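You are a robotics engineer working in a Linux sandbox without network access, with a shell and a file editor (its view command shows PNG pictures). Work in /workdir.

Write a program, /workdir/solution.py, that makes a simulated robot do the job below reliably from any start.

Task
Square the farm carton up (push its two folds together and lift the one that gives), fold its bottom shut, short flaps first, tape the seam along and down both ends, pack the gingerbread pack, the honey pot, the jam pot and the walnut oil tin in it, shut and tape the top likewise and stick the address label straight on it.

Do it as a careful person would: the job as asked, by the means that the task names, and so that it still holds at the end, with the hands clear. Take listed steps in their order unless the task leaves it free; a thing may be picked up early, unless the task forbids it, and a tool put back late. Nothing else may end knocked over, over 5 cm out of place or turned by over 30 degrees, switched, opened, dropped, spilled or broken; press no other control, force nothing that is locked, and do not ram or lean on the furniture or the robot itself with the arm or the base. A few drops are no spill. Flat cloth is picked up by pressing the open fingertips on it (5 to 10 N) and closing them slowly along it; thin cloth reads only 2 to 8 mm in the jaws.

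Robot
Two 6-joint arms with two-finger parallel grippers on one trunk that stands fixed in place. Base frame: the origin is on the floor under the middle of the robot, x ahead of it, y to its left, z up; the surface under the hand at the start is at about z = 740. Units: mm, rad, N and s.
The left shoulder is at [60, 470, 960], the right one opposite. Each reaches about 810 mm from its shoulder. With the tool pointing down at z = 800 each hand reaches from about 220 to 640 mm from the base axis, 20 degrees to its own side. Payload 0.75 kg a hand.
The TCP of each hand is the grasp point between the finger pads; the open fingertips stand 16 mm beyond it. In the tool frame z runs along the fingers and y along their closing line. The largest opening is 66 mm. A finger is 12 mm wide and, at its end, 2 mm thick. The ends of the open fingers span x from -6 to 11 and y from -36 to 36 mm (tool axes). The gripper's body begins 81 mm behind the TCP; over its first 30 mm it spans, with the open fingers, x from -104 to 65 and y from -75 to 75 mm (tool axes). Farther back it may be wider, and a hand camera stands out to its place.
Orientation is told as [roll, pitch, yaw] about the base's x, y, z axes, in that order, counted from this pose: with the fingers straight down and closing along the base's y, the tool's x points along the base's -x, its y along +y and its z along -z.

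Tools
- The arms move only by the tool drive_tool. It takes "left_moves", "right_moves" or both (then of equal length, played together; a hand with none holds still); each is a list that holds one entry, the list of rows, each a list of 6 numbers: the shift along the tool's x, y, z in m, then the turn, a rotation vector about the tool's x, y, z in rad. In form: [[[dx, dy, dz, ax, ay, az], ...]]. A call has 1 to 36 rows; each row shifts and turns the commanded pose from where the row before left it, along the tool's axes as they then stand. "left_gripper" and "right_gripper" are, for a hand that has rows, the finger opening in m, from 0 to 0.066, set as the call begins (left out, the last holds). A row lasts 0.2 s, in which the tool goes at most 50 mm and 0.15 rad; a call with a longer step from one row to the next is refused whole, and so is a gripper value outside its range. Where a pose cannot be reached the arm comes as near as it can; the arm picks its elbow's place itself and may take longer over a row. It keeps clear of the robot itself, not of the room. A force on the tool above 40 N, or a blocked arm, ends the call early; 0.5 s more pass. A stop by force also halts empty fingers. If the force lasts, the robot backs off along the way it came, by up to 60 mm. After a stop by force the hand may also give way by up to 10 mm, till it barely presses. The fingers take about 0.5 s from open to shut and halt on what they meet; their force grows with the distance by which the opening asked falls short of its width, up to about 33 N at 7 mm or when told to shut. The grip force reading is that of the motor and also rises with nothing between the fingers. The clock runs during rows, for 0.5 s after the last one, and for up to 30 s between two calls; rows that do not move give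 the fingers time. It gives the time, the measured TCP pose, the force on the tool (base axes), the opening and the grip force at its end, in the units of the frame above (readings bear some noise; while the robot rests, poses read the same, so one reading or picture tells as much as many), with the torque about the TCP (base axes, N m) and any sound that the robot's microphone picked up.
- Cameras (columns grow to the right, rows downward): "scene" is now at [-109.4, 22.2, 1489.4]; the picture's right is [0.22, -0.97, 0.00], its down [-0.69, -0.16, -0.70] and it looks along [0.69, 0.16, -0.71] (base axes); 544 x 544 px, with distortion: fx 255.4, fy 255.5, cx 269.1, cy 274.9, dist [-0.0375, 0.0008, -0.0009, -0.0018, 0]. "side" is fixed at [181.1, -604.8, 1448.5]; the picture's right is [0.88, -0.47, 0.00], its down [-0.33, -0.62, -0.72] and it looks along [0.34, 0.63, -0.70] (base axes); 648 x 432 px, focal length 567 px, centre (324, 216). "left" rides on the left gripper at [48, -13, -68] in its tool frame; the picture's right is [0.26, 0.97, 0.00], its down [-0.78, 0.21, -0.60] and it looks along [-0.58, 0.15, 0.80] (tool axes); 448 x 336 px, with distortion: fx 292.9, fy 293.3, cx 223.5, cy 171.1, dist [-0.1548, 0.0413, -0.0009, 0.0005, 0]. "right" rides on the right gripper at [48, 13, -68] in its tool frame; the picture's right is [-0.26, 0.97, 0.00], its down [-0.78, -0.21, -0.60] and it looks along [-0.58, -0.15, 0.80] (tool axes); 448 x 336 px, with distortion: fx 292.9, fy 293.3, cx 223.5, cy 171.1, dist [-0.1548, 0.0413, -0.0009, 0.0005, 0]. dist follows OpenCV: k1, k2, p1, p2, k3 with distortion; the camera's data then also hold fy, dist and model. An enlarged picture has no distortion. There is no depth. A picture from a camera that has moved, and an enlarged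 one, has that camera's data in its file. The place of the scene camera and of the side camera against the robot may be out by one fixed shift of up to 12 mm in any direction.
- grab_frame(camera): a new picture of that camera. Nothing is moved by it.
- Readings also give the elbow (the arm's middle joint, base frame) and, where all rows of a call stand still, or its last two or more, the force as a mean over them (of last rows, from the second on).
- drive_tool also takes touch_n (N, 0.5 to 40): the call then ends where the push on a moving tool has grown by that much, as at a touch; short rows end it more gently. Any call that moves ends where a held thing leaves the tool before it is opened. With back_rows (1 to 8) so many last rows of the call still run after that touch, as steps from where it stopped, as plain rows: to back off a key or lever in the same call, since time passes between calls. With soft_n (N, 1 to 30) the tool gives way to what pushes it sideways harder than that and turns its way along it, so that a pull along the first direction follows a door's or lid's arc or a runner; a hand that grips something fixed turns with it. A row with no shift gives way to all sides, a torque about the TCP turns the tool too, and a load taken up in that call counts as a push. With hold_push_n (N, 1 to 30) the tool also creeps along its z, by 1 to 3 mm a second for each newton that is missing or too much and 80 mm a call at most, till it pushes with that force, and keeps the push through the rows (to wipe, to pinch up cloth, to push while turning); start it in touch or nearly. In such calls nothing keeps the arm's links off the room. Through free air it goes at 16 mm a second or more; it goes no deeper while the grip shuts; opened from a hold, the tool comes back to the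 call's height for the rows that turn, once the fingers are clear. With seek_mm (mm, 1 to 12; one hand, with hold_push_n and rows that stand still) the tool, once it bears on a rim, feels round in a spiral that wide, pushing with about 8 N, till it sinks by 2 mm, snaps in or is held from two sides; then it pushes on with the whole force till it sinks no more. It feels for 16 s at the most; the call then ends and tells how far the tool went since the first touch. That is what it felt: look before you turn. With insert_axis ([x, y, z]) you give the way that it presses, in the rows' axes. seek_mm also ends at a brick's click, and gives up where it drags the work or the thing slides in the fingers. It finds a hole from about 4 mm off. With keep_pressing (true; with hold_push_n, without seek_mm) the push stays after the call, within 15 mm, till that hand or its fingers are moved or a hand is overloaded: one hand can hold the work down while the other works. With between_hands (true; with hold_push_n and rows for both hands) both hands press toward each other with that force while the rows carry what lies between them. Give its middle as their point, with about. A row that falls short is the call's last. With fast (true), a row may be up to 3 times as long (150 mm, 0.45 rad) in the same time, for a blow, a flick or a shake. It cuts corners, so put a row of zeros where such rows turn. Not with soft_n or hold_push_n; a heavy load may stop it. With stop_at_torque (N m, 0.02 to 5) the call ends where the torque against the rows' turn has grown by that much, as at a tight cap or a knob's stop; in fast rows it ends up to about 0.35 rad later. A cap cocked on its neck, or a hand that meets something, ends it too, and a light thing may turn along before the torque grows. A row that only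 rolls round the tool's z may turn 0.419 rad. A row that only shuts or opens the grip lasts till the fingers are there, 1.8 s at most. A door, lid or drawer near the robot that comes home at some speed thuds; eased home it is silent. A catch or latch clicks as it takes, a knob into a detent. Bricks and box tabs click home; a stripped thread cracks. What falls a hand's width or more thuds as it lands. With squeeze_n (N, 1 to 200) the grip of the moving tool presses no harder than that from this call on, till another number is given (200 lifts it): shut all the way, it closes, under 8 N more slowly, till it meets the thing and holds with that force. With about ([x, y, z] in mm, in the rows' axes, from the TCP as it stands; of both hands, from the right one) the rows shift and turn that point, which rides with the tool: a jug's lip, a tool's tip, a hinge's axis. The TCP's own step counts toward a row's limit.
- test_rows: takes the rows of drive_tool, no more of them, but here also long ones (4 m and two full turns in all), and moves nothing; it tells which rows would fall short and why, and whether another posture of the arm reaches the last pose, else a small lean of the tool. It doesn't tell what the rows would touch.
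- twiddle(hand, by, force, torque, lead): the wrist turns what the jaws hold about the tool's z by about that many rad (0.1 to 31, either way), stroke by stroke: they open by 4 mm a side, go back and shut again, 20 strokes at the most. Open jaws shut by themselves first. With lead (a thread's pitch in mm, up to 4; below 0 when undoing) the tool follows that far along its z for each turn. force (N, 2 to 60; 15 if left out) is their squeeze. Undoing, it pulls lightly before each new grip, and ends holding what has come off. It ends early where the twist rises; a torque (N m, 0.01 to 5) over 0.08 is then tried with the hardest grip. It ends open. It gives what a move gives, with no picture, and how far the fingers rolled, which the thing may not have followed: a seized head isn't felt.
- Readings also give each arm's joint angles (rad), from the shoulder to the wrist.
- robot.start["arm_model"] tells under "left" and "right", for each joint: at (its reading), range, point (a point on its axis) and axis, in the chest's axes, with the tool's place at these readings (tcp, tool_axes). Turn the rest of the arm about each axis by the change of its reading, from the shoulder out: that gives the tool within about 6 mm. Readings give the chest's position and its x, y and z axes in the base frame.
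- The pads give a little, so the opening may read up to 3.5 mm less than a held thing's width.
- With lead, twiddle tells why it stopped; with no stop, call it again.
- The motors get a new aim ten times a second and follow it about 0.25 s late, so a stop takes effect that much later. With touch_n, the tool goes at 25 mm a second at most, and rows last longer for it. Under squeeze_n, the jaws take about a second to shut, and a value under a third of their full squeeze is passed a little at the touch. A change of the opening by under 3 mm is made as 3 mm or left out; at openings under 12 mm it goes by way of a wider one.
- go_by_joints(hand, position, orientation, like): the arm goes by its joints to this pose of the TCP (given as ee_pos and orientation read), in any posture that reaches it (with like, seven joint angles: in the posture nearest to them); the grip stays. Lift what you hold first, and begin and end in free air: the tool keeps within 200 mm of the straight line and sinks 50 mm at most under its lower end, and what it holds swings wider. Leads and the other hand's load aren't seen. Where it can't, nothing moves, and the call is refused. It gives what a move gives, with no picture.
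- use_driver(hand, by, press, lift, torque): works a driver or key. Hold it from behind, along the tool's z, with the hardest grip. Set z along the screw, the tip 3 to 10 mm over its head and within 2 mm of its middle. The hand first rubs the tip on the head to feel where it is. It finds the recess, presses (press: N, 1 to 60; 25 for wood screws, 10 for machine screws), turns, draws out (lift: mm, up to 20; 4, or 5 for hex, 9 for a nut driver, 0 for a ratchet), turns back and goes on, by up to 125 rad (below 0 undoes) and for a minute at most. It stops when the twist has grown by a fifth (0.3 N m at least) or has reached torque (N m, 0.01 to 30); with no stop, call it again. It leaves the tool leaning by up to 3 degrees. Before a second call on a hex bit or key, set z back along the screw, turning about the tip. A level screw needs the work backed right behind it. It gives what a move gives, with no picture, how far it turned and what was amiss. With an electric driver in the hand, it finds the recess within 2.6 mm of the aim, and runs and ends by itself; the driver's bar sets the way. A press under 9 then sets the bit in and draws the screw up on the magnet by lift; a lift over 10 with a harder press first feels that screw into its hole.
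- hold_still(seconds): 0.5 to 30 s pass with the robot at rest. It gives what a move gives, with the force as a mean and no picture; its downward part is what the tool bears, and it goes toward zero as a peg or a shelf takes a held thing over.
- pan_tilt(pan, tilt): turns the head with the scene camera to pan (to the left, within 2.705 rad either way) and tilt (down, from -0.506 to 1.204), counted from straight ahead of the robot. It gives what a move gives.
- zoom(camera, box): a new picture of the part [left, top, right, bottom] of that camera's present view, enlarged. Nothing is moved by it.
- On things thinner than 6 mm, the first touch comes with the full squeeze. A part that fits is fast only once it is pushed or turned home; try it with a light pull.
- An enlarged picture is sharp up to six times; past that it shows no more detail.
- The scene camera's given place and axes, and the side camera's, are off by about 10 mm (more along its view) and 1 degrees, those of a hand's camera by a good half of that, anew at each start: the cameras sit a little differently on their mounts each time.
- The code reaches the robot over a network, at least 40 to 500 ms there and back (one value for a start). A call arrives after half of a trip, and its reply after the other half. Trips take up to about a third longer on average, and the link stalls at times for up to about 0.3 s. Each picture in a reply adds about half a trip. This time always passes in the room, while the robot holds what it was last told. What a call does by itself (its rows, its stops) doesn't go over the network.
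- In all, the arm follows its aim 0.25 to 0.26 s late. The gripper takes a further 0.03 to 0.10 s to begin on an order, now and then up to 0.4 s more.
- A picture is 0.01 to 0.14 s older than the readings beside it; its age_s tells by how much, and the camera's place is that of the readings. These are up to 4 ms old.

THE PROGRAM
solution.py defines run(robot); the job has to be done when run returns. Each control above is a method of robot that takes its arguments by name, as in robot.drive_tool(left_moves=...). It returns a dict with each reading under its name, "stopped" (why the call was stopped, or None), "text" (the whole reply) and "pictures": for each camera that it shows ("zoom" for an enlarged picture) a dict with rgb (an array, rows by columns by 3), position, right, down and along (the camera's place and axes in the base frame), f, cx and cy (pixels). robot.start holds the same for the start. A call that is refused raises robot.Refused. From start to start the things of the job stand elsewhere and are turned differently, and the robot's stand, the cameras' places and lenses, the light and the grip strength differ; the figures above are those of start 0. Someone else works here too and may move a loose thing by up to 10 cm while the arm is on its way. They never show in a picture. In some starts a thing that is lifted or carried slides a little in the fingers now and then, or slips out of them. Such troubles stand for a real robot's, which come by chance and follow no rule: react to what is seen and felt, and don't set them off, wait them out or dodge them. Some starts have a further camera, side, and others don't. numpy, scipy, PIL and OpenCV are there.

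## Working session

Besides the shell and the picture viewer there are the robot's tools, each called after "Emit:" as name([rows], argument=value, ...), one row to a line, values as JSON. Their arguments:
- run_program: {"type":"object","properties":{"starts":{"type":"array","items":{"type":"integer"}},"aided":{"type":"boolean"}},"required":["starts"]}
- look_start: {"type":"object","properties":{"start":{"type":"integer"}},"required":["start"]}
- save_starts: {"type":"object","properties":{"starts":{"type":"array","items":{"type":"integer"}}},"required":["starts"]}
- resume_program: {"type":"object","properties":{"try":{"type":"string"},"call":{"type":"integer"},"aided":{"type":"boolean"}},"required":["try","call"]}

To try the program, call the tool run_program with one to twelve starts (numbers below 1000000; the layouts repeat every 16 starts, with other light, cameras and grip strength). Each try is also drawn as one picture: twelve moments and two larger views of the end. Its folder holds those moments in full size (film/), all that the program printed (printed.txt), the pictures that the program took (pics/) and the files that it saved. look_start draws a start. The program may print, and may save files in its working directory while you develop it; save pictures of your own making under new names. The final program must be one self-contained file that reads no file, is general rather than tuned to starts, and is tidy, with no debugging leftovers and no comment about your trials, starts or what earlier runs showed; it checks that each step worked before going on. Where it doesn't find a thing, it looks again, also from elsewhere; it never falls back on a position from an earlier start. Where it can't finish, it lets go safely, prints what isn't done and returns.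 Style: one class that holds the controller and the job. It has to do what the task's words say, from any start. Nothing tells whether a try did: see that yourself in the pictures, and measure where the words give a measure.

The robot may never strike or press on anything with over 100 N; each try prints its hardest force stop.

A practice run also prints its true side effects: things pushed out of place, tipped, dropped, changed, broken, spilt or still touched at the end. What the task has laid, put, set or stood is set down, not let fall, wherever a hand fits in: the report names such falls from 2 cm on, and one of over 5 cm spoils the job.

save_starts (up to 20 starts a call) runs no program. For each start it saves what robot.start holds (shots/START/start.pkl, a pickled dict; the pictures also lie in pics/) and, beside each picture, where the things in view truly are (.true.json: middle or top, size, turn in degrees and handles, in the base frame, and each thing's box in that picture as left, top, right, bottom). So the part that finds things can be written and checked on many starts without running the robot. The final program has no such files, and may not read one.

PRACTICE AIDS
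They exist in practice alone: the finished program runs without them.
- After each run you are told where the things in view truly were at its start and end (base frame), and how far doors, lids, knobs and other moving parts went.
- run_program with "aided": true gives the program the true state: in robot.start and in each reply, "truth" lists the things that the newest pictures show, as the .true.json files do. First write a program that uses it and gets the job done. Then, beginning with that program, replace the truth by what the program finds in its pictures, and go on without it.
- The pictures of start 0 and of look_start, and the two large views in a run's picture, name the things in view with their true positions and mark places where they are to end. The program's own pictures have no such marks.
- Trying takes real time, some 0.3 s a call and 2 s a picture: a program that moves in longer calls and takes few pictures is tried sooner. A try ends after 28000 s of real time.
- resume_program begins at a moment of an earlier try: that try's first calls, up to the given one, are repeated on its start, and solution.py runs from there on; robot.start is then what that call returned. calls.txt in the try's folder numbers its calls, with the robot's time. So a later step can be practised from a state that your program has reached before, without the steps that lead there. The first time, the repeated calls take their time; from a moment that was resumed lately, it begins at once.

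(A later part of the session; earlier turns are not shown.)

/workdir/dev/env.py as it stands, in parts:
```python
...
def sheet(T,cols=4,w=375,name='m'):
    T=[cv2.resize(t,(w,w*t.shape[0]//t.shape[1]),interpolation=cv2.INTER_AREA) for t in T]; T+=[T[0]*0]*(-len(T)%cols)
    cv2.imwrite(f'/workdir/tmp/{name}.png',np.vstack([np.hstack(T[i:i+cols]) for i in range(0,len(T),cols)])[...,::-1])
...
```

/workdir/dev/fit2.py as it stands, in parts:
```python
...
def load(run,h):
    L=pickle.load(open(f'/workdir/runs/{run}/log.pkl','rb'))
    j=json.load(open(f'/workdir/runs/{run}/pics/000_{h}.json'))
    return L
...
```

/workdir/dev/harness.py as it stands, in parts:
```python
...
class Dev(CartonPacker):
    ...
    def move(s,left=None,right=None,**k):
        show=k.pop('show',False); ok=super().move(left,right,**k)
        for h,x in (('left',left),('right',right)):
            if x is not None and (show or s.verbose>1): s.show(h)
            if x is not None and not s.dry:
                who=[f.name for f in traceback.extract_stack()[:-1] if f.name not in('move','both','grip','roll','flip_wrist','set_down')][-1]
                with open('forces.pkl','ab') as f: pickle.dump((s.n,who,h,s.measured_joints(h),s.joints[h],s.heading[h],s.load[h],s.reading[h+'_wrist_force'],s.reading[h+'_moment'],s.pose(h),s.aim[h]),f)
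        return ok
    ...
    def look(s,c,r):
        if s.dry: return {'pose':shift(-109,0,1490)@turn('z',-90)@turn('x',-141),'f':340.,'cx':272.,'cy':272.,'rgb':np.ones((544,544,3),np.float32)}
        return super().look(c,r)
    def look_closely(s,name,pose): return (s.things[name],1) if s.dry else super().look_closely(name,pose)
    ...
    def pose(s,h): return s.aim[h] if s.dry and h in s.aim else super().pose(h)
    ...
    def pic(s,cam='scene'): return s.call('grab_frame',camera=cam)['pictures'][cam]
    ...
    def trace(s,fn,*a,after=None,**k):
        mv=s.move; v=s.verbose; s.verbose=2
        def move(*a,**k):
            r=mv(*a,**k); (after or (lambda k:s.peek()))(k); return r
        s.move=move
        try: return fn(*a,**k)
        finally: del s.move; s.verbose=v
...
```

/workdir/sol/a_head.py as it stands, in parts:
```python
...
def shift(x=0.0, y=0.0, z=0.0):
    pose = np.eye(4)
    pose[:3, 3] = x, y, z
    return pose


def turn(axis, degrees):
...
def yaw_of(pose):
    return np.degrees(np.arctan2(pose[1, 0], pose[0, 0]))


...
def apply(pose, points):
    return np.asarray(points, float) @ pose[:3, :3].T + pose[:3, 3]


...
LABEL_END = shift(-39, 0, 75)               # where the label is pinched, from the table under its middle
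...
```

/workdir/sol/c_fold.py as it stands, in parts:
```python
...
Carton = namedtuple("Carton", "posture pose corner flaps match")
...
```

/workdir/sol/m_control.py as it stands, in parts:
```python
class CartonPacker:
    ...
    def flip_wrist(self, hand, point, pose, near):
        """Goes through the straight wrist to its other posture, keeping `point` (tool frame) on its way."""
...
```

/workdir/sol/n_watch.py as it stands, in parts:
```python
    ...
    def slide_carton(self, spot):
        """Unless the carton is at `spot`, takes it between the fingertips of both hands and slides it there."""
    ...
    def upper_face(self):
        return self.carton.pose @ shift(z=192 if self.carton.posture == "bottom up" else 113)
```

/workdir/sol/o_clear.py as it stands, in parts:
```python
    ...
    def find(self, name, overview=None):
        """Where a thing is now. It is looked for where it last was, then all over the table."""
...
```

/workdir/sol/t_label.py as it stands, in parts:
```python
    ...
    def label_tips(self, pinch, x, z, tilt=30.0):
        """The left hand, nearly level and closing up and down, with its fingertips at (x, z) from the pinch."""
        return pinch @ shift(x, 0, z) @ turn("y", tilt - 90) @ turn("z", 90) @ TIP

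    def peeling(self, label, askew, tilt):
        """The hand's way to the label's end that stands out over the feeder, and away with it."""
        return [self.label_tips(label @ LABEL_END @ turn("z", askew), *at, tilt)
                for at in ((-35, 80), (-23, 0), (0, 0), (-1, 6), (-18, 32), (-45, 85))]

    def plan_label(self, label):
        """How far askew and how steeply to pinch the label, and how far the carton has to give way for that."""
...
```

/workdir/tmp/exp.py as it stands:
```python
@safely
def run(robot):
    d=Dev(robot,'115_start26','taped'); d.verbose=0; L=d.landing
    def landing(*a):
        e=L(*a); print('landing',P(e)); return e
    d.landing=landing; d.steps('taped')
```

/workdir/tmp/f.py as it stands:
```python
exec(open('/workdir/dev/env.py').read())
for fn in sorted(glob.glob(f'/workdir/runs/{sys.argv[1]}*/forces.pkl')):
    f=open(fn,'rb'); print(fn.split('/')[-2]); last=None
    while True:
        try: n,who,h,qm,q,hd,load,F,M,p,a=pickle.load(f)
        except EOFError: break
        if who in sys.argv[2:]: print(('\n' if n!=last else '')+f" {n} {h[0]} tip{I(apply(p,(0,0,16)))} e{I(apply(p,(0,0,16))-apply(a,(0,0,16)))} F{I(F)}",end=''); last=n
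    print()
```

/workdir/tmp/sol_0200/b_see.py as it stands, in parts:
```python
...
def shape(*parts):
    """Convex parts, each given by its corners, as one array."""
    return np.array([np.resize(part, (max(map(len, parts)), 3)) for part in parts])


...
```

View /workdir/tmp/m.png

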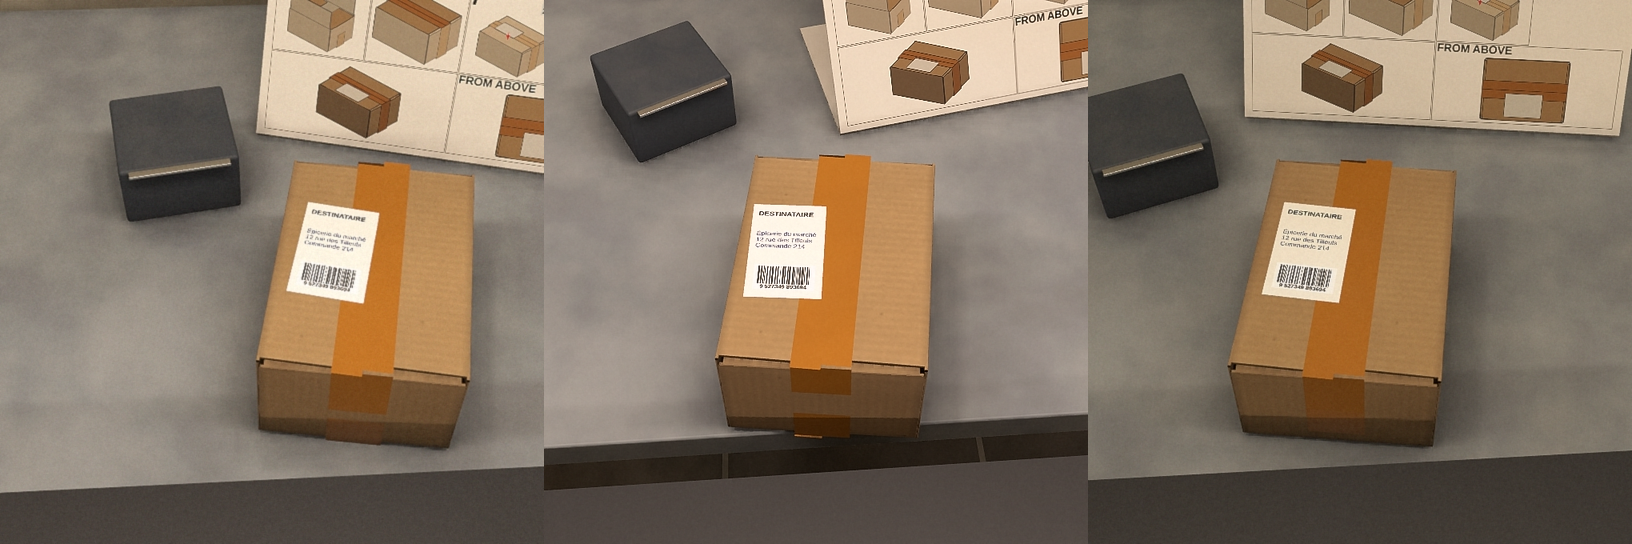

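```bash
cd /workdir; sed -n 52,106p sol/b_see.py; cat sol/c_find.py; grep -h "still" runs/1[01]*/printed.txt | head -20
```

```text
def outline(picture, faces, spacing=5.0):
    """Points on the faces' outline in the picture: (corner, next corner, share between them), and the way out."""
    corners = project(picture, faces).reshape(-1, 2)
    first = np.arange(len(corners))
    second = first - first % 4 + (first + 1) % 4
    counts = (np.linalg.norm(corners[second] - corners, axis=1) / spacing).astype(int)
    first, second = np.repeat(first, counts), np.repeat(second, counts)
    share = np.concatenate([(np.arange(count) + 0.5) / count for count in counts])[:, None]
    along = corners[second] - corners[first]
    pixels = corners[first] + share * along
    normal = along[:, ::-1] * (1, -1) / np.linalg.norm(along, axis=1, keepdims=True)
    mask = paint(picture, faces).astype(np.float32)
    way = sample(mask, pixels - 1.6 * normal) - sample(mask, pixels + 1.6 * normal)
    keep = np.abs(way) > 0.7
    return first[keep], second[keep], share[keep], (normal * np.sign(way)[:, None])[keep]


def between(faces, first, second, share):
    corners = faces.reshape(-1, 3)
    return corners[first] + share * (corners[second] - corners[first])


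def find_edges(image, pixels, normals, reach):
    """How far along each normal the image drops by a clear step, which is 1 or more; nan where it doesn't."""
    steps = np.arange(-reach - 3, reach + 4)
    profile = sample(image, pixels[:, None] + steps[:, None] * normals[:, None])
    drop = profile[:, :-4] + profile[:, 1:-3] / 2 - profile[:, 3:-1] / 2 - profile[:, 4:]
    before, at, after = drop[:, :-2] / 1.5, drop[:, 1:-1] / 1.5, drop[:, 2:] / 1.5
    good = (at > 1) & (at >= before) & (at > after)
    best = np.argmax(np.where(good, np.minimum(at, 2) - np.abs(steps[3:-3]) / reach, -np.inf), axis=1)
    before, at, after, good = (values[np.arange(len(best)), best] for values in (before, at, after, good))
    return np.where(good, steps[3:-3][best] + (after - before) / np.maximum(2 * (2 * at - before - after), 1e-6), np.nan)


def shift_scores(image, pixels, normals, reach):
    """For each shift of an outline in the picture, up to `reach`, the share of it that lies on clear steps."""
    padded = np.pad(image, reach + 8, constant_values=np.nan)
    size = 2 * reach + 1
    score = np.zeros((size, size), np.float32)
    for pixel, normal in zip(np.clip(pixels, 0, np.array(image.shape[::-1]) - 1), normals):
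        (u, v), (s, t) = (np.round(pixel + way * normal).astype(int) + 8 for way in (-2.5, 2.5))
        score += np.nan_to_num(np.clip(padded[v:v + size, u:u + size] - padded[t:t + size, s:s + size], -1, 1))
    return score / max(1, len(pixels))


def finger_ends(width):
    """The last 30 mm of both fingers, in the tool frame."""
    return np.concatenate([prism(rectangle(-1.4, 8.9, s * width / 2, s * (width / 2 + 1.2), 16),
                                 rectangle(-12.3, 14.5, s * (width / 2 + 3.1), s * (width / 2 + 15), -14))
                           for s in (1, -1)])


def darkness(picture):
    return -np.minimum(picture["rgb"].max(2), 1.0) / 0.14


# Ranges of hue, saturation and brightness, all against the table's grey.
COLOURS = {
    "grey": [(-180, 180, 0, 0.16, 0.68, 1.4)],
    "white": [(-180, 180, 0, 0.2, 1.45, 9)],
    "dark": [(-180, 180, 0, 0.3, 0, 0.66)],
    "card": [(48, 70, 0.26, 0.64, 0.4, 1.7)],
    "shaded card": [(40, 72, 0.3, 0.75, 0.12, 0.4)],
    "tape": [(42, 70, 0.7, 9, 0.4, 9)],
    "orange": [(25, 48, 0.25, 9, 0.4, 9), (48, 56, 0.6, 9, 0.4, 9), (56, 62, 0.6, 9, 1.42, 9)],
    "yellow": [(73, 92, 0.55, 9, 0.95, 9)],
    "purple": [(-60, -22, 0.35, 9, 0.45, 9)],
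    "green": [(98, 170, 0.13, 9, 0.2, 1.3)],
    "ink": [(78, 170, 0.15, 9, 0.3, 1.3)],
    "red": [(-8, 24, 0.6, 9, 0.4, 9)],
}

# How things are told: the colour, the parts that have it, and the turn after which they look the same.
LOOKS = {
    "gingerbread pack": ("orange", shape(block(-59, 59, -23, 23, 0, 43)), 180),
    "walnut oil tin": ("green", shape(block(-22.5, 22.5, -13.7, 13.7, 1, 60)), 180),
    "honey pot": ("yellow", shape(drum(0, 0, 24.4, 48, 58)), 0),
    "jam pot": ("purple", shape(drum(0, 0, 24.4, 48, 58)), 0),
    "tape gun": ("red", shape(drum(35, 11, 37.5, 56, 56), block(-151, -26, -25, -3, 11, 47)), 360),
    "label": ("white", shape(rectangle(-50, 50, -32, 32, 75)), 180),
    "poster": ("white", shape(apply(turn("y", -63.5), rectangle(0, 302, -210, 210, 0))), 360),
    "flat carton": ("card", shape(block(-136, 136, -190, 190, 0, 10)), 180),
}

# What tells the two ways round apart: the feeder behind the label, the print on the carton's long wall.
MARKS = {"label": (("dark",), shape(block(-26, 92, -60, 60, 0, 75))),
         "flat carton": (("ink", "red"), shape(rectangle(-50, 50, -180, -10, 10)))}


def tint(picture):
    """The picture as hue, saturation and brightness."""
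    if "tint" not in picture:
        red, green, blue = np.log(picture["rgb"] + 0.02).transpose(2, 0, 1)
        picture["tint"] = np.dstack([np.degrees(np.arctan2(green - blue, red - green)),
                                     np.hypot(green - blue, red - green), picture["rgb"].max(2)])
    return picture["tint"]


def coloured(picture, *names):
    return np.any([cv2.inRange(tint(picture), span[::2], span[1::2]) for name in names for span in COLOURS[name]], 0)


def evidence_for(picture, own):
    """For each pixel: 1 where it is the thing's own, -1 on the table or the poster, a little less than 0 elsewhere."""
    against = np.where(coloured(picture, "grey", "white"), -1.0, np.where(coloured(picture, "dark"), 0.0, -0.3))
    return cv2.GaussianBlur(np.where(own, 1.0, against).astype(np.float32), (0, 0), 1.5)


def fit_shape(picture, evidence, parts_of, start, steps, rounds=(1, 0.3)):
    """The numbers near `start` for which the parts cover the most evidence, and how much they cover."""
    def loss(scaled):
        mask = paint(picture, parts_of(scaled * steps))
        return -cv2.mean(evidence, mask)[0] * cv2.countNonZero(mask)

    scaled = np.divide(start, steps)
    for size in rounds:
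        simplex = np.vstack([scaled, scaled + size * np.eye(len(steps))])
        best = minimize(loss, scaled, method="Nelder-Mead",
                        options={"initial_simplex": simplex, "xatol": size / 25, "fatol": np.inf})
        scaled = best.x
    return scaled * steps, -best.fun


def agreement(picture, own, parts):
    """How well the parts and the coloured patches that they touch match, from 0 to 1; dark pixels may hide them."""
    mask = paint(picture, parts) > 0
    patches = cv2.connectedComponents(np.uint8(own))[1]
    counts = np.bincount(patches[mask & own], minlength=patches.max() + 1)
    touched = (counts > 0.1 * counts.sum())[patches]
    hidden = mask & ~own & coloured(picture, "dark")
    return (mask & own).sum() / max(1, ((mask | touched) & ~hidden).sum() + 0.25 * hidden.sum())


def own_pixels(picture, colour, largest=np.inf):
    """The patches of that colour, each filled out to its hull, so that the print on them is included."""
    size = int(picture["f"] / 200) | 1
    own = cv2.morphologyEx(cv2.medianBlur(np.uint8(coloured(picture, colour)), 5), cv2.MORPH_CLOSE, np.ones((size, size)))
    for contour in cv2.findContours(own, cv2.RETR_EXTERNAL, cv2.CHAIN_APPROX_SIMPLE)[0]:
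        if cv2.contourArea(contour) < largest:
            cv2.fillConvexPoly(own, cv2.convexHull(contour), 1)
    return own > 0


def find_thing(picture, name, near=None):
    """The thing's pose on the table and how well it matches; the search starts at `near` or at each patch."""
    colour, parts, period = LOOKS[name]
    middle = parts[0].mean(0)
    own = own_pixels(picture, colour, 3 * (np.ptp(parts[0], axis=0).max() * picture["f"] / 750) ** 2)
    starts = []
    if near is None:
        _, _, stats, centres = cv2.connectedComponentsWithStats(np.uint8(own))
        for area, centre in zip(stats[1:, 4], on_level(picture, centres[1:], TABLE + middle[2])):
            expected = paint(picture, parts[:1] - middle + centre).sum()
            if 150 < centre[0] < 950 and abs(centre[1]) < 750 and 0.25 * expected < area < 2.5 * expected:
                starts += [[place(*centre[:2], TABLE, yaw) @ shift(*-middle[:2]) for yaw in range(0, period or 1, 30)]]
    else:
        starts = [[near]]
    evidence, found = evidence_for(picture, own), []
    steps = np.array([np.ptp(parts[0], axis=0).max() / 10] * 2 + [10] * (period > 0))

    def parts_of(numbers):
        return apply(place(*numbers[:2], TABLE, *numbers[2:]), parts)

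    for poses in starts:
        tries = [fit_shape(picture, evidence, parts_of, (*pose[:2, 3], yaw_of(pose))[:len(steps)], steps, (1,))
                 for pose in poses]
        numbers = fit_shape(picture, evidence, parts_of, max(tries, key=lambda fit: fit[1])[0], steps, (0.5, 0.15))[0]
        found.append((place(*numbers[:2], TABLE, *numbers[2:]), agreement(picture, own, parts_of(numbers))))
    pose, match = max(found, key=lambda fit: fit[1], default=(None, 0.0))
    if name in MARKS and match:
        colours, mark = MARKS[name]
        marked = coloured(picture, *colours)
        pose = max(pose, pose @ turn("z", 180), key=lambda way: marked[paint(picture, apply(way, mark)) > 0].sum())
    return pose, match
== cal 60   still 67 honey pot 0.78 7 False
  still 75 honey pot 0.80 6 True
```

```bash
cd /workdir; cat dev/env.py | head -20; python3 - <<'E'
import sys; sys.argv=sys.argv[:1]
exec(open('/workdir/dev/env.py').read())
for f in sorted(glob.glob('runs/1[01]*/marks.pkl')):
    m=pickle.load(open(f,'rb'))
    if 'cal' not in m or 'label' not in m and not f.startswith(('runs/110','runs/115')): continue
    st=pickle.loads(m['cal'][1]); t=st['truth'].get('address label'); e=st['things']['label']
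    o=f"{f[5:16]} est {yaw_of(e):.1f} true {t['yaw']+90:.1f}"
    if 'label' in m:
        st=pickle.loads(m['label'][1]); e=st['things']['label']; c=Carton(*st['carton']); o+=f" | at pinch est {yaw_of(e):.1f} carton est {yaw_of(c.pose):.1f} true {st['truth']['farm carton']['yaw']-180}"
    print(o)
E
```

```text
import pickle,glob,numpy as np,cv2,sys,time,json
exec(''.join(open(f).read() for f in sorted(glob.glob('/workdir/sol/[a-y]_*.py')))); np.set_printoptions(precision=2,suppress=True,linewidth=200)
def f32(p): return dict(p,rgb=p['rgb'].astype(np.float32))
def img(p): return np.clip(p['rgb']*130,0,255).astype(np.uint8).copy()
def draw(im,p,faces,c=(0,255,255)):
    for f in project(p,faces): cv2.polylines(im,[np.round(f*16).astype(np.int32)],True,c,1,cv2.LINE_AA,4)
    return im
def sheet(T,cols=4,w=375,name='m'):
    T=[cv2.resize(t,(w,w*t.shape[0]//t.shape[1]),interpolation=cv2.INTER_AREA) for t in T]; T+=[T[0]*0]*(-len(T)%cols)
    cv2.imwrite(f'/workdir/tmp/{name}.png',np.vstack([np.hstack(T[i:i+cols]) for i in range(0,len(T),cols)])[...,::-1])
def blank():
    c=CartonPacker.__new__(CartonPacker); c.errors=np.zeros(len(ERROR_SPREAD)); return c
def I(v): return '('+','.join(str(int(round(x))) for x in np.ravel(v))+')'
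102_start1/ est 0.2 true 0.0 | at pinch est -0.1 carton est -7.0 true -8.0
107_start2/ est -1.8 true -2.0 | at pinch est -1.7 carton est -10.2 true -11.0
107_start7/ est -2.2 true -2.0 | at pinch est -2.1 carton est -9.3 true -10.0
110_start16 est -12.8 true -14.0
110_start20 est 18.4 true 18.0
110_start21 est 8.0 true 8.0 | at pinch est 8.0 carton est -7.9 true -8.0
110_start22 est 15.4 true 15.0
110_start26 est 8.9 true 9.0
110_start30 est 26.0 true 26.0
115_start20 est 17.8 true 18.0 | at pinch est 18.0 carton est -9.3 true -10.0
115_start22 est 14.9 true 15.0
115_start26 est 8.7 true 9.0
115_start30 est 25.8 true 26.0 | at pinch est 26.0 carton est -9.2 true -9.0
119_start26 est 8.7 true 9.0 | at pinch est 8.5 carton est -10.2 true -11.0
```

```bash
cd /workdir; dev/b 10 <<'E'
@safely
def run(robot):
    d=Dev(robot,'119_start26','taped2'); d.verbose=0
    askew, tilt, aside = d.plan_label(d.find("label")); print(askew,tilt,aside)
    d.slide_carton(shift(y=-aside) @ d.carton.pose)
    way=d.peeling(d.find("label"), askew, tilt)
    def shot(k): 
        d.look(apply(d.pose('left'),(0,0,50)),130)
    d.trace(d.take_label,way,after=shot)
    print('still',d.look_closely('label',d.things['label'])[1])
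    spot=d.upper_face() @ shift(0, 36, 1.5)
    def tips(*at): return d.label_tips(spot @ shift(LABEL_END[0, 3] + 6) @ turn("z", askew), *at)
    d.flip_wrist("left", (0, 0, 16), tips(16, 105), None); shot(0); d.pic('left')
    d.move(left=tips(16, 75), step=8); shot(0); d.pic('left')
    d.move(left=tips(16, 56), step=8); shot(0)
E
```

```text
dry ok
resume 119_start26 608
```

Emit:
resume_program(try="119_start26", call=608, aided=true)

```text
start 26: the program ran to its end; ended at 1232 s after 12 calls; force stops 1, the hardest at 50 N; side effects: none; picture: runs/120_start26/film.png
truly, at the start (base frame, mm): farm carton middle [274.0, -55.0, 742.0], turned -68.0 degrees; gingerbread pack middle [279.0, 168.0, 761.0], turned 160.0 degrees; farm carton inside top [228.0, -74.0, 823.0], turned -68.0 degrees; honey pot middle [214.0, -417.0, 769.0], turned 2.0 degrees; jam pot middle [308.0, -415.0, 769.0], turned -97.0 degrees; walnut oil tin middle [340.0, 261.0, 774.0], turned 65.0 degrees; address label middle [539.0, 67.0, 815.0], turned -81.0 degrees; farm carton left top flap middle [348.0, 8.0, 748.0], turned to 0.0 degrees (shut 90.0, open 0.0); farm carton back wall middle [334.0, -203.0, 751.0], turned to 178.0 degrees (shut 90.0, open 0.0); farm carton left wall middle [262.0, -27.0, 748.0], turned to 2.0 degrees (shut 90.0, open 0.0); farm carton front top flap middle [363.0, -18.0, 742.0], turned to 0.0 degrees (shut 90.0, open 0.0); farm carton back top flap middle [424.0, -166.0, 751.0], turned to 0.0 degrees (shut 90.0, open 0.0); farm carton back bottom flap middle [245.0, -239.0, 751.0], turned to 0.0 degrees (shut 90.0, open 0.0); farm carton left bottom flap middle [177.0, -62.0, 748.0], turned to 0.0 degrees (shut 90.0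, open 0.0); farm carton front bottom flap middle [185.0, -91.0, 742.0], turned to 0.0 degrees (shut 90.0, open 0.0); label feeder middle [572.0, 72.0, 777.0], turned -81.0 degrees
truly, at the end (base frame, mm): farm carton middle [323.0, -406.0, 798.0], turned 168.0 degrees; gingerbread pack middle [304.0, 348.0, 761.0], turned 180.0 degrees; honey pot middle [371.0, 33.0, 769.0], turned -102.0 degrees; jam pot middle [360.0, -30.0, 769.0], turned -89.0 degrees; walnut oil tin middle [397.0, 213.0, 755.0], turned 72.0 degrees; address label middle [539.0, 67.0, 815.0], turned -81.0 degrees; farm carton front top flap middle [316.0, -436.0, 881.0], turned to -49.2 degrees (shut 90.0, open 0.0); farm carton left top flap middle [447.0, -349.0, 890.0], turned to -0.9 degrees (shut 90.0, open 0.0); farm carton right top flap middle [228.0, -301.0, 890.0], turned to 0.3 degrees (shut 90.0, open 0.0); farm carton left wall middle [447.0, -350.0, 798.0], turned to 87.6 degrees (shut 90.0, open 0.0); farm carton back top flap middle [360.0, -205.0, 859.0], turned to -80.7 degrees (shut 90.0, open 0.0); farm carton right wall middle [228.0, -301.0, 798.0], turned to 87.6 degrees (shut 90.0, open 0.0); red tape gun middle [433.0, -584.0, 769.0], turned -9.0 degrees; farm carton front bottom flap middle [332.0, -367.0, 742.0], turned to 89.7 degrees (shut 90.0, open 0.0); farm carton back wall middle [352.0, -245.0, 797.0], turned to 92.4 degrees (shut 90.0, open 0.0); farm carton left bottom flap middle [406.0, -343.0, 746.0], turned to 89.7 degrees (shut 90.0, open 0.0)
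truly, parts that move: farm carton left top flap turns from 90 (shut) to 0 (open) degrees: 0 at the start, -1.5 to 1.5 on the way, -0.9 at the end; farm carton back wall turns from 90 (shut) to 0 (open) degrees: 178 at the start, 92.4 to 178 on the way, 92.4 at the end; farm carton left wall turns from 90 (shut) to 0 (open) degrees: 2 at the start, 2 to 87.6 on the way, 87.6 at the end; farm carton front top flap turns from 90 (shut) to 0 (open) degrees: 0 at the start, -98.8 to 6.1 on the way, -49.2 at the end; farm carton back top flap turns from 90 (shut) to 0 (open) degrees: 0 at the start, -122.1 to 1.5 on the way, -80.7 at the end; farm carton back bottom flap turns from 90 (shut) to 0 (open) degrees: 0 at the start, 0 to 90.3 on the way, 89.6 at the end; farm carton left bottom flap turns from 90 (shut) to 0 (open) degrees: 0 at the start, 0 to 90 on the way, 89.7 at the end; farm carton front bottom flap turns from 90 (shut) to 0 (open) degrees: 0 at the start, 0 to 89.8 on the way, 89.7 at the end
-15 30 105
   620 pright (353,-6,-8) 89 (90,90,90,90) 0.994 (26,318) 
EXC Failed("the carton isn't seen upright") [('run', 1969), ('slide_carton', 896), ('see_carton', 1895), ('see_carton', 856)]
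```

View /workdir/runs/120_start26/film.png

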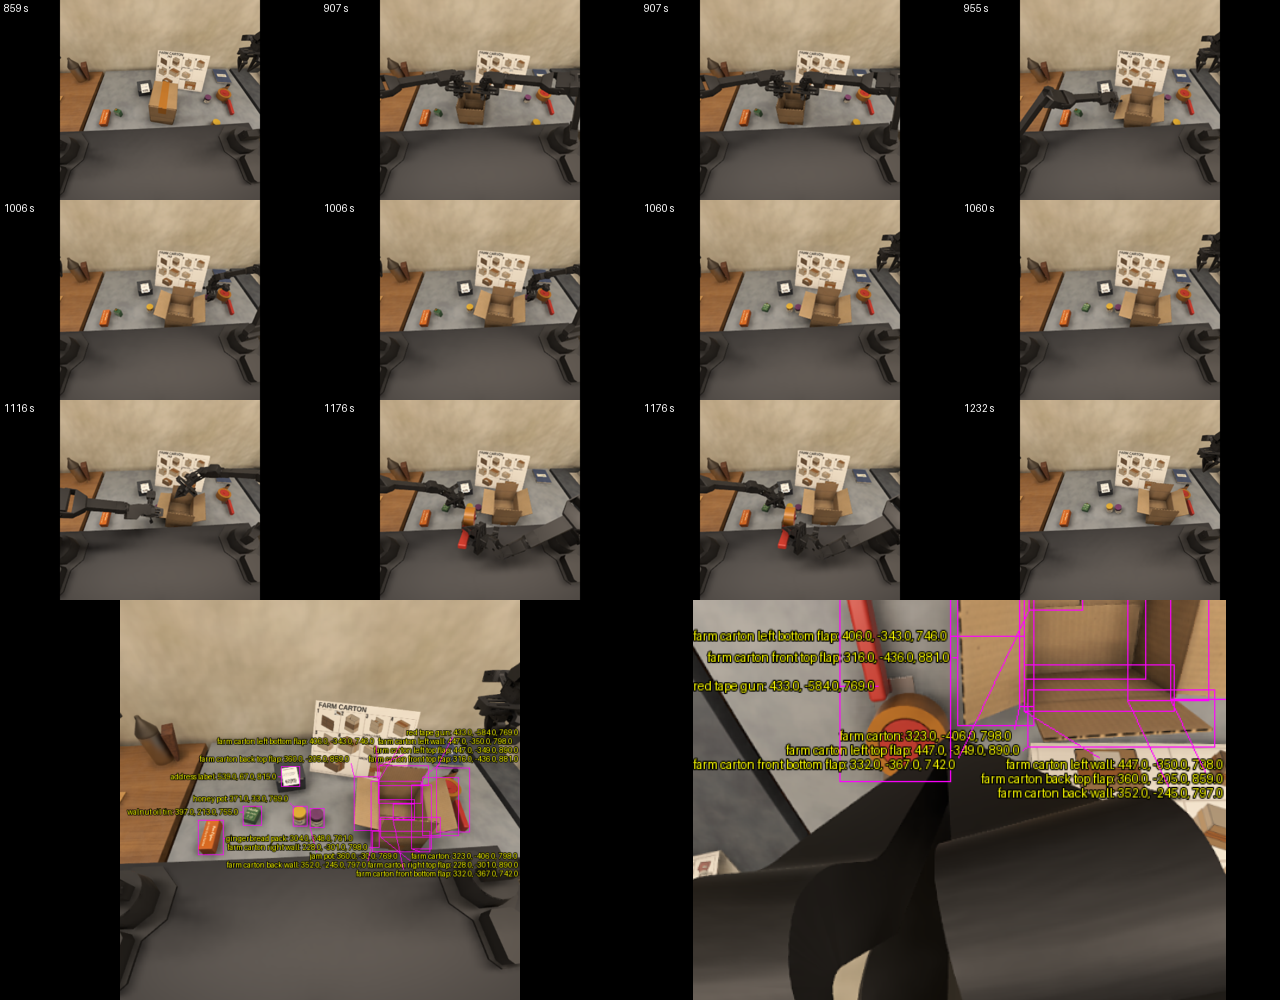

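```bash
cd /workdir; wc -l runs/1{15,19,20}_start26/calls.txt; for n in 300 440 468 500 544 608; do grep -h "^$n " runs/1{15,19,20}_start26/calls.txt | tr '\n' '|'; echo; done; ls runs/120_start26/film
```

```text
  470 runs/115_start26/calls.txt
  658 runs/119_start26/calls.txt
  620 runs/120_start26/calls.txt
 1748 total
300 546.3 s drive_tool|300 546.3 s drive_tool|300 546.3 s drive_tool|
440 860.0 s zoom|440 860.0 s zoom|440 860.0 s zoom|
468 921.0 s grab_frame|468 915.7 s zoom|468 915.7 s zoom|
500 975.2 s drive_tool|500 975.2 s drive_tool|
544 1060.3 s zoom|544 1060.6 s zoom|
608 1209.7 s zoom|608 1211.7 s zoom|
00_859s.png
01_907s.png
02_907s.png
03_955s.png
04_1006s.png
05_1006s.png
06_1060s.png
07_1060s.png
08_1116s.png
09_1176s.png
10_1176s.png
11_1232s.png
```

```bash
cd /workdir; paste <(sed -n 452,482p runs/119_start26/calls.txt) <(sed -n 452,482p runs/120_start26/calls.txt); python3 tmp/f.py 119_start26 stand_up splay_long_flaps; python3 - <<'E'
import cv2,numpy as np
T=[cv2.imread(f'/workdir/runs/120_start26/film/{f}') for f in ('01_907s.png','03_955s.png')]
print(T[0].shape); h,w=T[0].shape[:2]
cv2.imwrite('/workdir/tmp/m.png',np.hstack([cv2.resize(t[h//4:3*h//4,w//6:],None,fx=1.6,fy=1.6) for t in T]))
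E
```

```text
452 883.0 s zoom	452 883.0 s zoom
453 885.7 s go_by_joints	453 885.7 s go_by_joints
454 888.2 s go_by_joints	454 888.2 s go_by_joints
455 890.3 s drive_tool	455 890.3 s drive_tool
456 892.0 s drive_tool	456 892.0 s drive_tool
457 893.8 s drive_tool	457 893.8 s drive_tool
458 897.8 s drive_tool	458 897.8 s drive_tool
459 899.0 s drive_tool	459 899.0 s drive_tool
460 902.8 s drive_tool	460 902.8 s drive_tool
461 904.3 s drive_tool	461 904.3 s drive_tool
462 906.6 s drive_tool	462 906.6 s drive_tool
463 908.5 s drive_tool	463 908.5 s drive_tool
464 910.2 s drive_tool	464 910.2 s drive_tool
465 911.7 s drive_tool	465 911.7 s drive_tool
466 913.5 s go_by_joints	466 913.5 s go_by_joints
467 915.5 s go_by_joints	467 915.5 s go_by_joints
468 915.7 s zoom	468 915.7 s zoom
469 918.0 s go_by_joints	469 918.0 s go_by_joints
470 920.0 s go_by_joints	470 920.0 s go_by_joints
471 921.4 s drive_tool	471 921.4 s drive_tool
472 926.7 s drive_tool	472 926.7 s drive_tool
473 929.4 s drive_tool	473 929.4 s drive_tool
474 931.2 s go_by_joints	474 931.2 s go_by_joints
475 933.0 s go_by_joints	475 933.0 s go_by_joints
476 933.2 s zoom	476 933.2 s zoom
477 933.9 s zoom	477 933.9 s zoom
478 935.7 s go_by_joints	478 935.7 s go_by_joints
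479 937.2 s drive_tool	479 937.2 s drive_tool
480 937.3 s zoom	480 937.3 s zoom
481 937.6 s zoom	481 937.6 s zoom
482 939.5 s drive_tool	482 939.5 s drive_tool
119_start26

 455 l tip(257,43,888) e(-3,-3,1) F(0,-3,3) 455 r tip(262,-117,887) e(-1,1,0) F(0,2,4)
 456 l tip(315,48,844) e(1,1,0) F(-1,9,2) 456 r tip(317,-118,843) e(-1,0,-1) F(-3,-7,3)
 457 l tip(317,46,844) e(2,0,0) F(-2,7,2) 457 r tip(319,-117,843) e(1,0,-1) F(-3,-7,4)
 458 l tip(310,87,929) e(0,-1,-1) F(-9,9,-4) 458 r tip(311,-77,931) e(1,-1,2) F(-9,-11,-4)
 459 l tip(311,90,914) e(1,2,2) F(3,-1,11) 459 r tip(313,-75,919) e(3,1,7) F(11,11,18)
 460 l tip(366,81,891) e(-10,-7,9) F(-2,-5,4) 460 r tip(371,-76,896) e(-4,0,14) F(0,1,7)
 461 l tip(372,86,892) e(-3,-2,10) F(3,-3,3) 461 r tip(374,-77,896) e(-1,-1,14) F(3,4,6)
 462 l tip(363,86,891) e(-1,0,1) F(1,1,7) 462 r tip(335,-73,896) e(-1,2,6) F(0,2,11)
 463 l tip(362,86,888) e(-2,-1,-2) F(1,-1,3) 463 r tip(334,-73,889) e(-1,2,-1) F(2,3,4)
 464 l tip(367,87,960) e(0,1,1) F(-9,10,-4) 464 r tip(337,-76,959) e(-1,0,0) F(-6,-10,-5)
 465 l tip(344,135,1010) e(-1,0,0) F(8,-10,2) 465 r tip(299,-114,1009) e(-2,1,-1) F(8,10,2)
 471 l tip(370,104,913) e(-1,-1,1) F(2,-2,3) 471 r tip(337,-91,913) e(-1,1,1) F(0,3,4)
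 472 l tip(384,175,846) e(1,0,2) F(-1,0,8) 472 r tip(324,-162,846) e(-1,0,2) F(0,1,9)
 473 l tip(382,163,978) e(1,0,2) F(0,-1,-6) 473 r tip(327,-150,976) e(0,-1,0) F(-1,-1,-6)
(400, 640, 3)
```

View /workdir/tmp/m.png

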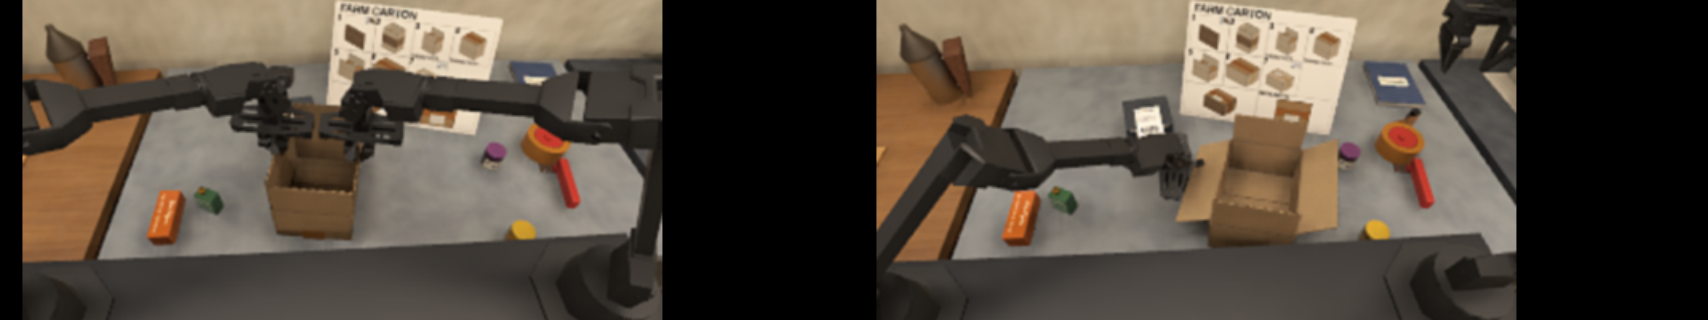

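```bash
cd /workdir; sed -i "s/119_start26/115_start30/" tmp/exp.py; dev/b 14 -r
```

```text
dry ok
resume 115_start30 506
```

Emit:
resume_program(try="115_start30", call=506, aided=true)

```text
start 30: the program ran to its end; ended at 1057 s after 32 calls; force stops 0; side effects: fp label is still touched; picture: runs/121_start30/film.png
truly, at the start (base frame, mm): farm carton middle [473.0, -89.0, 742.0], turned -88.0 degrees; gingerbread pack middle [352.0, 246.0, 761.0], turned -10.0 degrees; farm carton inside top [424.0, -91.0, 823.0], turned -88.0 degrees; honey pot middle [360.0, -451.0, 769.0], turned -60.0 degrees; jam pot middle [452.0, -417.0, 769.0], turned -36.0 degrees; walnut oil tin middle [383.0, 86.0, 774.0], turned -2.0 degrees; address label middle [634.0, 120.0, 815.0], turned -64.0 degrees; farm carton back bottom flap middle [384.0, -253.0, 751.0], turned to 0.0 degrees (shut 90.0, open 0.0); farm carton back wall middle [480.0, -249.0, 751.0], turned to 178.0 degrees (shut 90.0, open 0.0); farm carton back top flap middle [576.0, -245.0, 751.0], turned to 0.0 degrees (shut 90.0, open 0.0); farm carton front bottom flap middle [377.0, -93.0, 742.0], turned to 0.0 degrees (shut 90.0, open 0.0); farm carton left bottom flap middle [380.0, -63.0, 748.0], turned to 0.0 degrees (shut 90.0, open 0.0); farm carton left wall middle [472.0, -59.0, 748.0], turned to 2.0 degrees (shut 90.0, open 0.0); farm carton front top flap middle [570.0, -85.0, 742.0], turned to 0.0 degrees (shut 90.0, open 0.0); farm carton left top flap middle [565.0, -55.0, 748.0], turned to 0.0 degrees (shut 90.0, open 0.0); leaflet middle [753.0, -245.0, 873.0], turned -79.0 degrees
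truly, at the end (base frame, mm): farm carton middle [354.0, -113.0, 797.0], turned 170.0 degrees; gingerbread pack middle [430.0, -43.0, 768.0], turned 80.0 degrees; farm carton inside top [368.0, -32.0, 748.0], turned 170.0 degrees; honey pot middle [370.0, -2.0, 772.0], turned -54.0 degrees; jam pot middle [363.0, -64.0, 772.0], turned -25.0 degrees; walnut oil tin middle [303.0, -20.0, 782.0], turned -9.0 degrees; address label middle [375.0, 2.0, 890.0], turned -100.0 degrees; farm carton back top flap middle [370.0, 9.0, 853.0], turned to 90.2 degrees (shut 90.0, open 0.0); farm carton right top flap middle [295.0, -19.0, 849.0], turned to 90.0 degrees (shut 90.0, open 0.0); farm carton front top flap middle [361.0, -73.0, 853.0], turned to 90.1 degrees (shut 90.0, open 0.0); farm carton left top flap middle [435.0, -45.0, 849.0], turned to 90.0 degrees (shut 90.0, open 0.0); farm carton back wall middle [377.0, 49.0, 797.0], turned to 91.7 degrees (shut 90.0, open 0.0); farm carton right wall middle [255.0, -14.0, 797.0], turned to 88.3 degrees (shut 90.0, open 0.0); farm carton back bottom flap middle [370.0, 9.0, 742.0], turned to 90.0 degrees (shut 90.0, open 0.0); farm carton left wall middle [476.0, -50.0, 797.0], turned to 88.3 degrees (shut 90.0, open 0.0); farm carton front bottom flap middle [361.0, -73.0, 742.0], turned to 90.0 degrees (shut 90.0, open 0.0)
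truly, parts that move: farm carton back bottom flap turns from 90 (shut) to 0 (open) degrees: 0 at the start, -11.4 to 90.3 on the way, 90 at the end; farm carton back wall turns from 90 (shut) to 0 (open) degrees: 178 at the start, 49.8 to 178 on the way, 91.7 at the end; farm carton back top flap turns from 90 (shut) to 0 (open) degrees: 0 at the start, -101.6 to 90.3 on the way, 90.2 at the end; farm carton front bottom flap turns from 90 (shut) to 0 (open) degrees: 0 at the start, -9.4 to 90.3 on the way, 90 at the end; farm carton left bottom flap turns from 90 (shut) to 0 (open) degrees: 0 at the start, 0 to 116.8 on the way, 89.7 at the end; farm carton left wall turns from 90 (shut) to 0 (open) degrees: 2 at the start, 2 to 130.2 on the way, 88.3 at the end; farm carton front top flap turns from 90 (shut) to 0 (open) degrees: 0 at the start, -100.4 to 90.3 on the way, 90.1 at the end; farm carton left top flap turns from 90 (shut) to 0 (open) degrees: 0 at the start, 0 to 115 on the way, 90 at the end
-35 30 35
#520 l p(570,106,826) e(1,-1,3) r(0,0,0) F(-6,6,4) w24.1
#522 l p(593,104,824) e(1,0,1) r(-1,0,0) F(-7,7,4) w24.1
#524 l p(596,101,835) e(4,-3,12) r(-1,-1,0) F(-8,6,9) w0.4
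#526 l p(573,106,852) e(-1,0,-3) r(0,0,0) F(8,-7,-6) w0.4
#528 l p(546,111,906) e(-2,1,-2) r(0,0,0) F(8,-9,-4) w0.4
still 0.06834923318439802
```

```bash
cd /workdir; python3 - <<'E'
exec(open('/workdir/dev/env.py').read())
fs=sorted(glob.glob('runs/121_start30/pics/*.png'))[-11:]; print([f.split('/')[-1] for f in fs])
T=[cv2.resize(cv2.imread(f),(400,400))[...,::-1] for f in fs[:2]+fs[3:5]+fs[6:10]]
sheet(T,4,400)
E
```

```text
['581_zoom.png', '583_zoom.png', '585_zoom.png', '587_zoom.png', '589_zoom.png', '590_zoom.png', '592_zoom.png', '593_left.png', '595_zoom.png', '596_left.png', '598_zoom.png']
```

View /workdir/tmp/m.png

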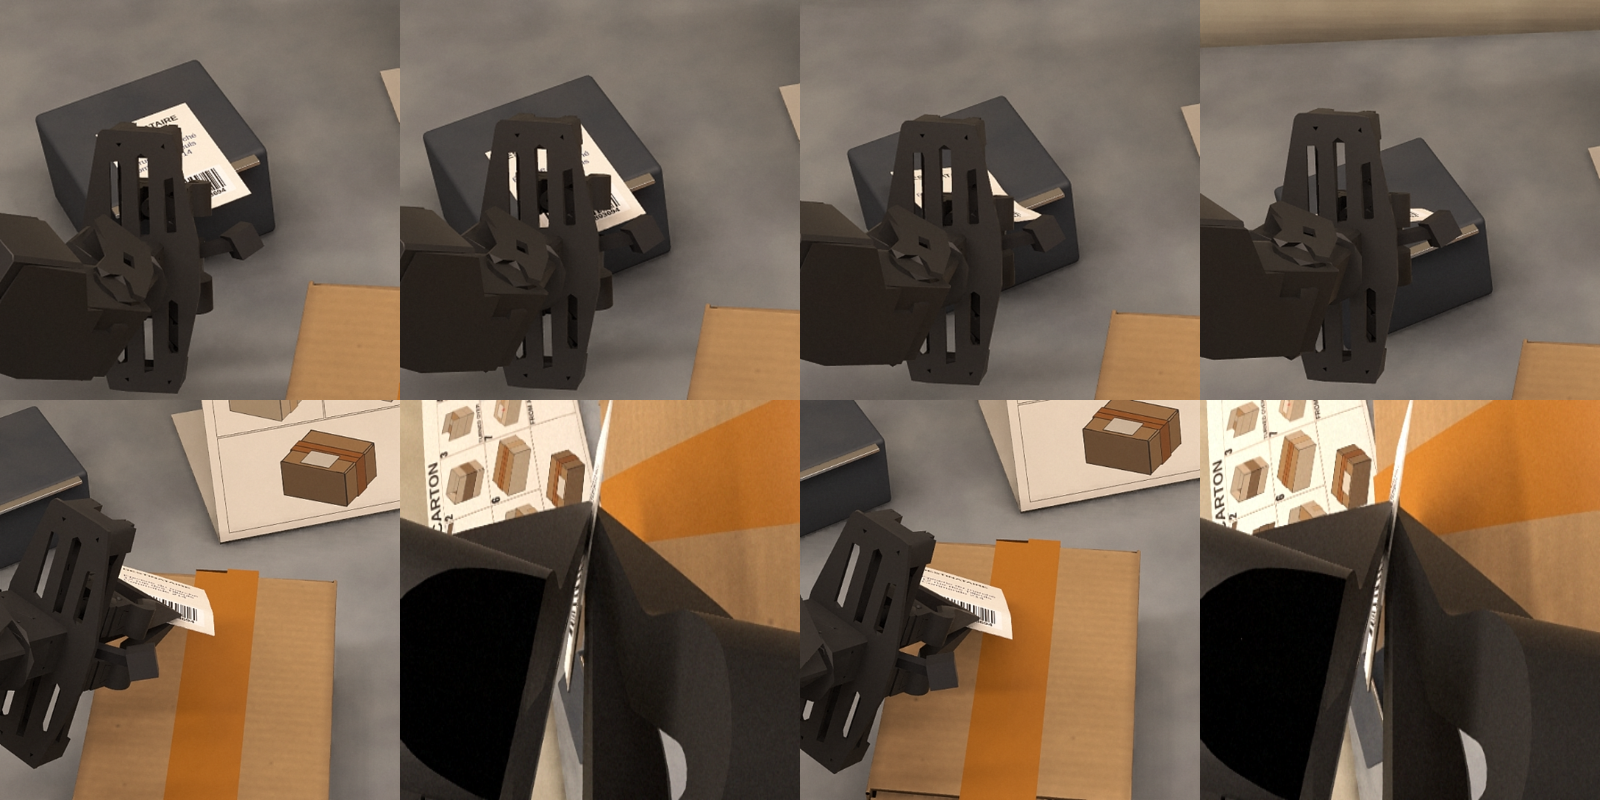

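```bash
cd /workdir; cat sol/n_calibrate.py; cat runs/121_start30/pics/593_left.json; cat dev/dry2.py
```

```text
    # ---------------------------------------------------------------- seeing

    def look(self, centre, radius):
        """An enlarged picture of the scene camera round a point, its colours relative to the table's grey."""
        view = true_view(self.errors, self.scene)
        size = view["rgb"].shape[1::-1]
        half = min(int(radius * view["f"] / apply(inv(view["pose"]), centre)[2]), min(size) // 2)
        u, v = np.clip(project(view, centre), half, np.subtract(size, half)).astype(int).tolist()
        picture = self.call("zoom", camera="scene", box=[u - half, v - half, u + half, v + half])["pictures"]["zoom"]
        colours = cv2.GaussianBlur(picture["rgb"].astype(np.float32), (0, 0), 0.7) / self.grey
        return true_view(self.errors, dict(picture, rgb=colours))

    def aim_head(self):
        """Turns the head to the table, where it stays, and takes the table's commonest colour as its grey."""
        self.call("pan_tilt", pan=-0.05, tilt=0.9)
        self.park(*SIDE)
        self.scene = self.call("grab_frame", camera="scene")["pictures"]["scene"]
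        picture = self.look((420, 0, TABLE), 500)
        grid = [(x, y, TABLE) for x in range(260, 640, 8) for y in range(-480, 481, 8)]
        u, v = np.clip(project(picture, grid), 0, np.subtract(picture["rgb"].shape[1::-1], 1)).astype(int).T
        colours = np.log(picture["rgb"][v, u] + 1)
        tints = colours - colours.mean(1, keepdims=True)
        alike = [np.linalg.norm(tints - tint, axis=1) < 0.05 for tint in tints[::23]]
        self.grey = np.exp(np.median(colours[max(alike, key=np.sum)], axis=0))

    def match_fingers(self, hand, joints, width, picture, reach):
        """Points on the outline of the fingers (tool frame), the way out and where they are seen; or None."""
        picture, tool, faces = true_view(self.errors, picture), true_tool(self.errors, hand, joints), finger_ends(width)
        *where, normals = outline(picture, apply(tool, faces), 3)
        points = between(faces, *where)
        points, normals = points[points[:, 2] > -12], normals[points[:, 2] > -12]
        pixels, image = project(picture, apply(tool, points)), darkness(picture)
        fingers, play = (points[:, 1] > 0, points[:, 1] < 0), np.ones((1 + reach // 6,) * 2)
        scores = [shift_scores(image, pixels[finger], normals[finger], reach) for finger in fingers]
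        together = sum(cv2.dilate(score, play) for score in scores)
        near = cv2.dilate(np.uint8(together == together.max()), play)
        for finger, score in zip(fingers, scores):
            pixels[finger] += np.subtract(cv2.minMaxLoc(score, near)[3], reach)
        edges = find_edges(image, pixels, normals, 4)
        seen = np.isfinite(edges)
        if together.max() < 1.3 or seen.mean() < 0.6:
            return None
        return points[seen], normals[seen], (pixels + edges[:, None] * normals)[seen]

    def fit_errors(self, views, reach):
        """Fits the errors of the arms and the camera to pictures of the fingers; gives the hands of those that fit."""
        found = [(view, self.match_fingers(*view, reach)) for view in views]
        found = [(*view, *match) for view, match in found if match]

        def misfits(errors):
            return [np.sum((project(true_view(errors, picture), apply(true_tool(errors, hand, joints), points)) - seen)
                           * normals, axis=1) for hand, joints, _, picture, points, normals, seen in found]

        def residuals(scaled):
            parts = misfits(ERROR_SPREAD @ scaled)
            return np.concatenate([part / np.sqrt(len(part) / 6) for part in parts] + [scaled / 2])

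        start = np.linalg.solve(ERROR_SPREAD, self.errors)
        self.errors = ERROR_SPREAD @ least_squares(residuals, start, loss="soft_l1", f_scale=0.7, max_nfev=12).x
        return [view[0] for view, part in zip(found, misfits(self.errors)) if np.median(np.abs(part)) < 2]

    def calibrate(self):
        """Finds how far the arms and the camera are from where they are read, by looking at the fingertips."""
        self.grip(left=66, right=66)
        views = []
        for _ in range(2):
            for hand, side in SIDE.items():
                for x, y, z, lean, pitch, yaw in SHOWING:
                    self.swing(hand, place(x, side * y, z) @ turn("y", pitch) @ turn("x", -side * lean)
                               @ turn("z", -side * yaw) @ TIP, USUAL_POSTURE)
                    picture = self.look(self.pose(hand)[:3, 3], 105)
                    views.append((hand, self.measured_joints(hand), self.width(hand), picture))
                self.park(hand)
            for reach in (150, 30, 6):
                fitting = self.fit_errors(views, reach)
            self.park(*SIDE)
            if all(fitting.count(hand) >= 6 for hand in SIDE):
                return
        raise Failed("the fingertips can't be made out")
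{"position": [252.3, -4.3, 1000.7], "right": [-0.4068, 0.2895, -0.8664], "down": [0.2047, 0.9533, 0.2224], "along": [0.8903, -0.0868, -0.447], "f": 292.9, "cx": 223.5, "cy": 171.1, "fy": 293.3, "dist": [-0.1548, 0.0413, -0.0009, 0.0005, 0], "model": "radial", "age_s": 0.028}import sys,re,pickle,os,io,contextlib,runpy,glob,json,traceback
import numpy as np
src=open('/workdir/solution.py').read(); G=runpy.run_path('/workdir/solution.py')
st=pickle.load(open('/workdir/shots/%s/start.pkl'%(sys.argv[1] if len(sys.argv)>1 else 12),'rb'))
st['truth']=[x for f in glob.glob('/workdir/shots/%s/pics/*.true.json'%(sys.argv[1] if len(sys.argv)>1 else 12)) for x in json.load(open(f))['things']]
class Fake:
    start=st; number=int(sys.argv[1])
    class Refused(Exception): pass
    def __getattr__(s,name):
        def f(**k):
            r={'stopped':None,'text':'','dry':1}
            if 'camera' in k: r['pictures']={k['camera']:st['pictures'][k['camera']],'zoom':st['pictures'][k['camera']]}
            return r
        return f
os.chdir('/workdir/tmp'); out=io.StringIO()
try:
    with contextlib.redirect_stdout(out): G['run'](Fake())
    print('dry ok')
except Exception as e:
    tb=traceback.extract_tb(e.__traceback__); print('DRY FAIL',repr(e),[f'{t.name}:{t.line[:70]}' for t in tb[1:4]])
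if len(sys.argv)>2: print(out.getvalue())
m=re.search(r"Dev\(robot,'(\w+)','(\w+)'\)",src)
if m: print('resume',m[1],pickle.load(open(f'/workdir/runs/{m[1]}/marks.pkl','rb'))[m[2]][0])
```

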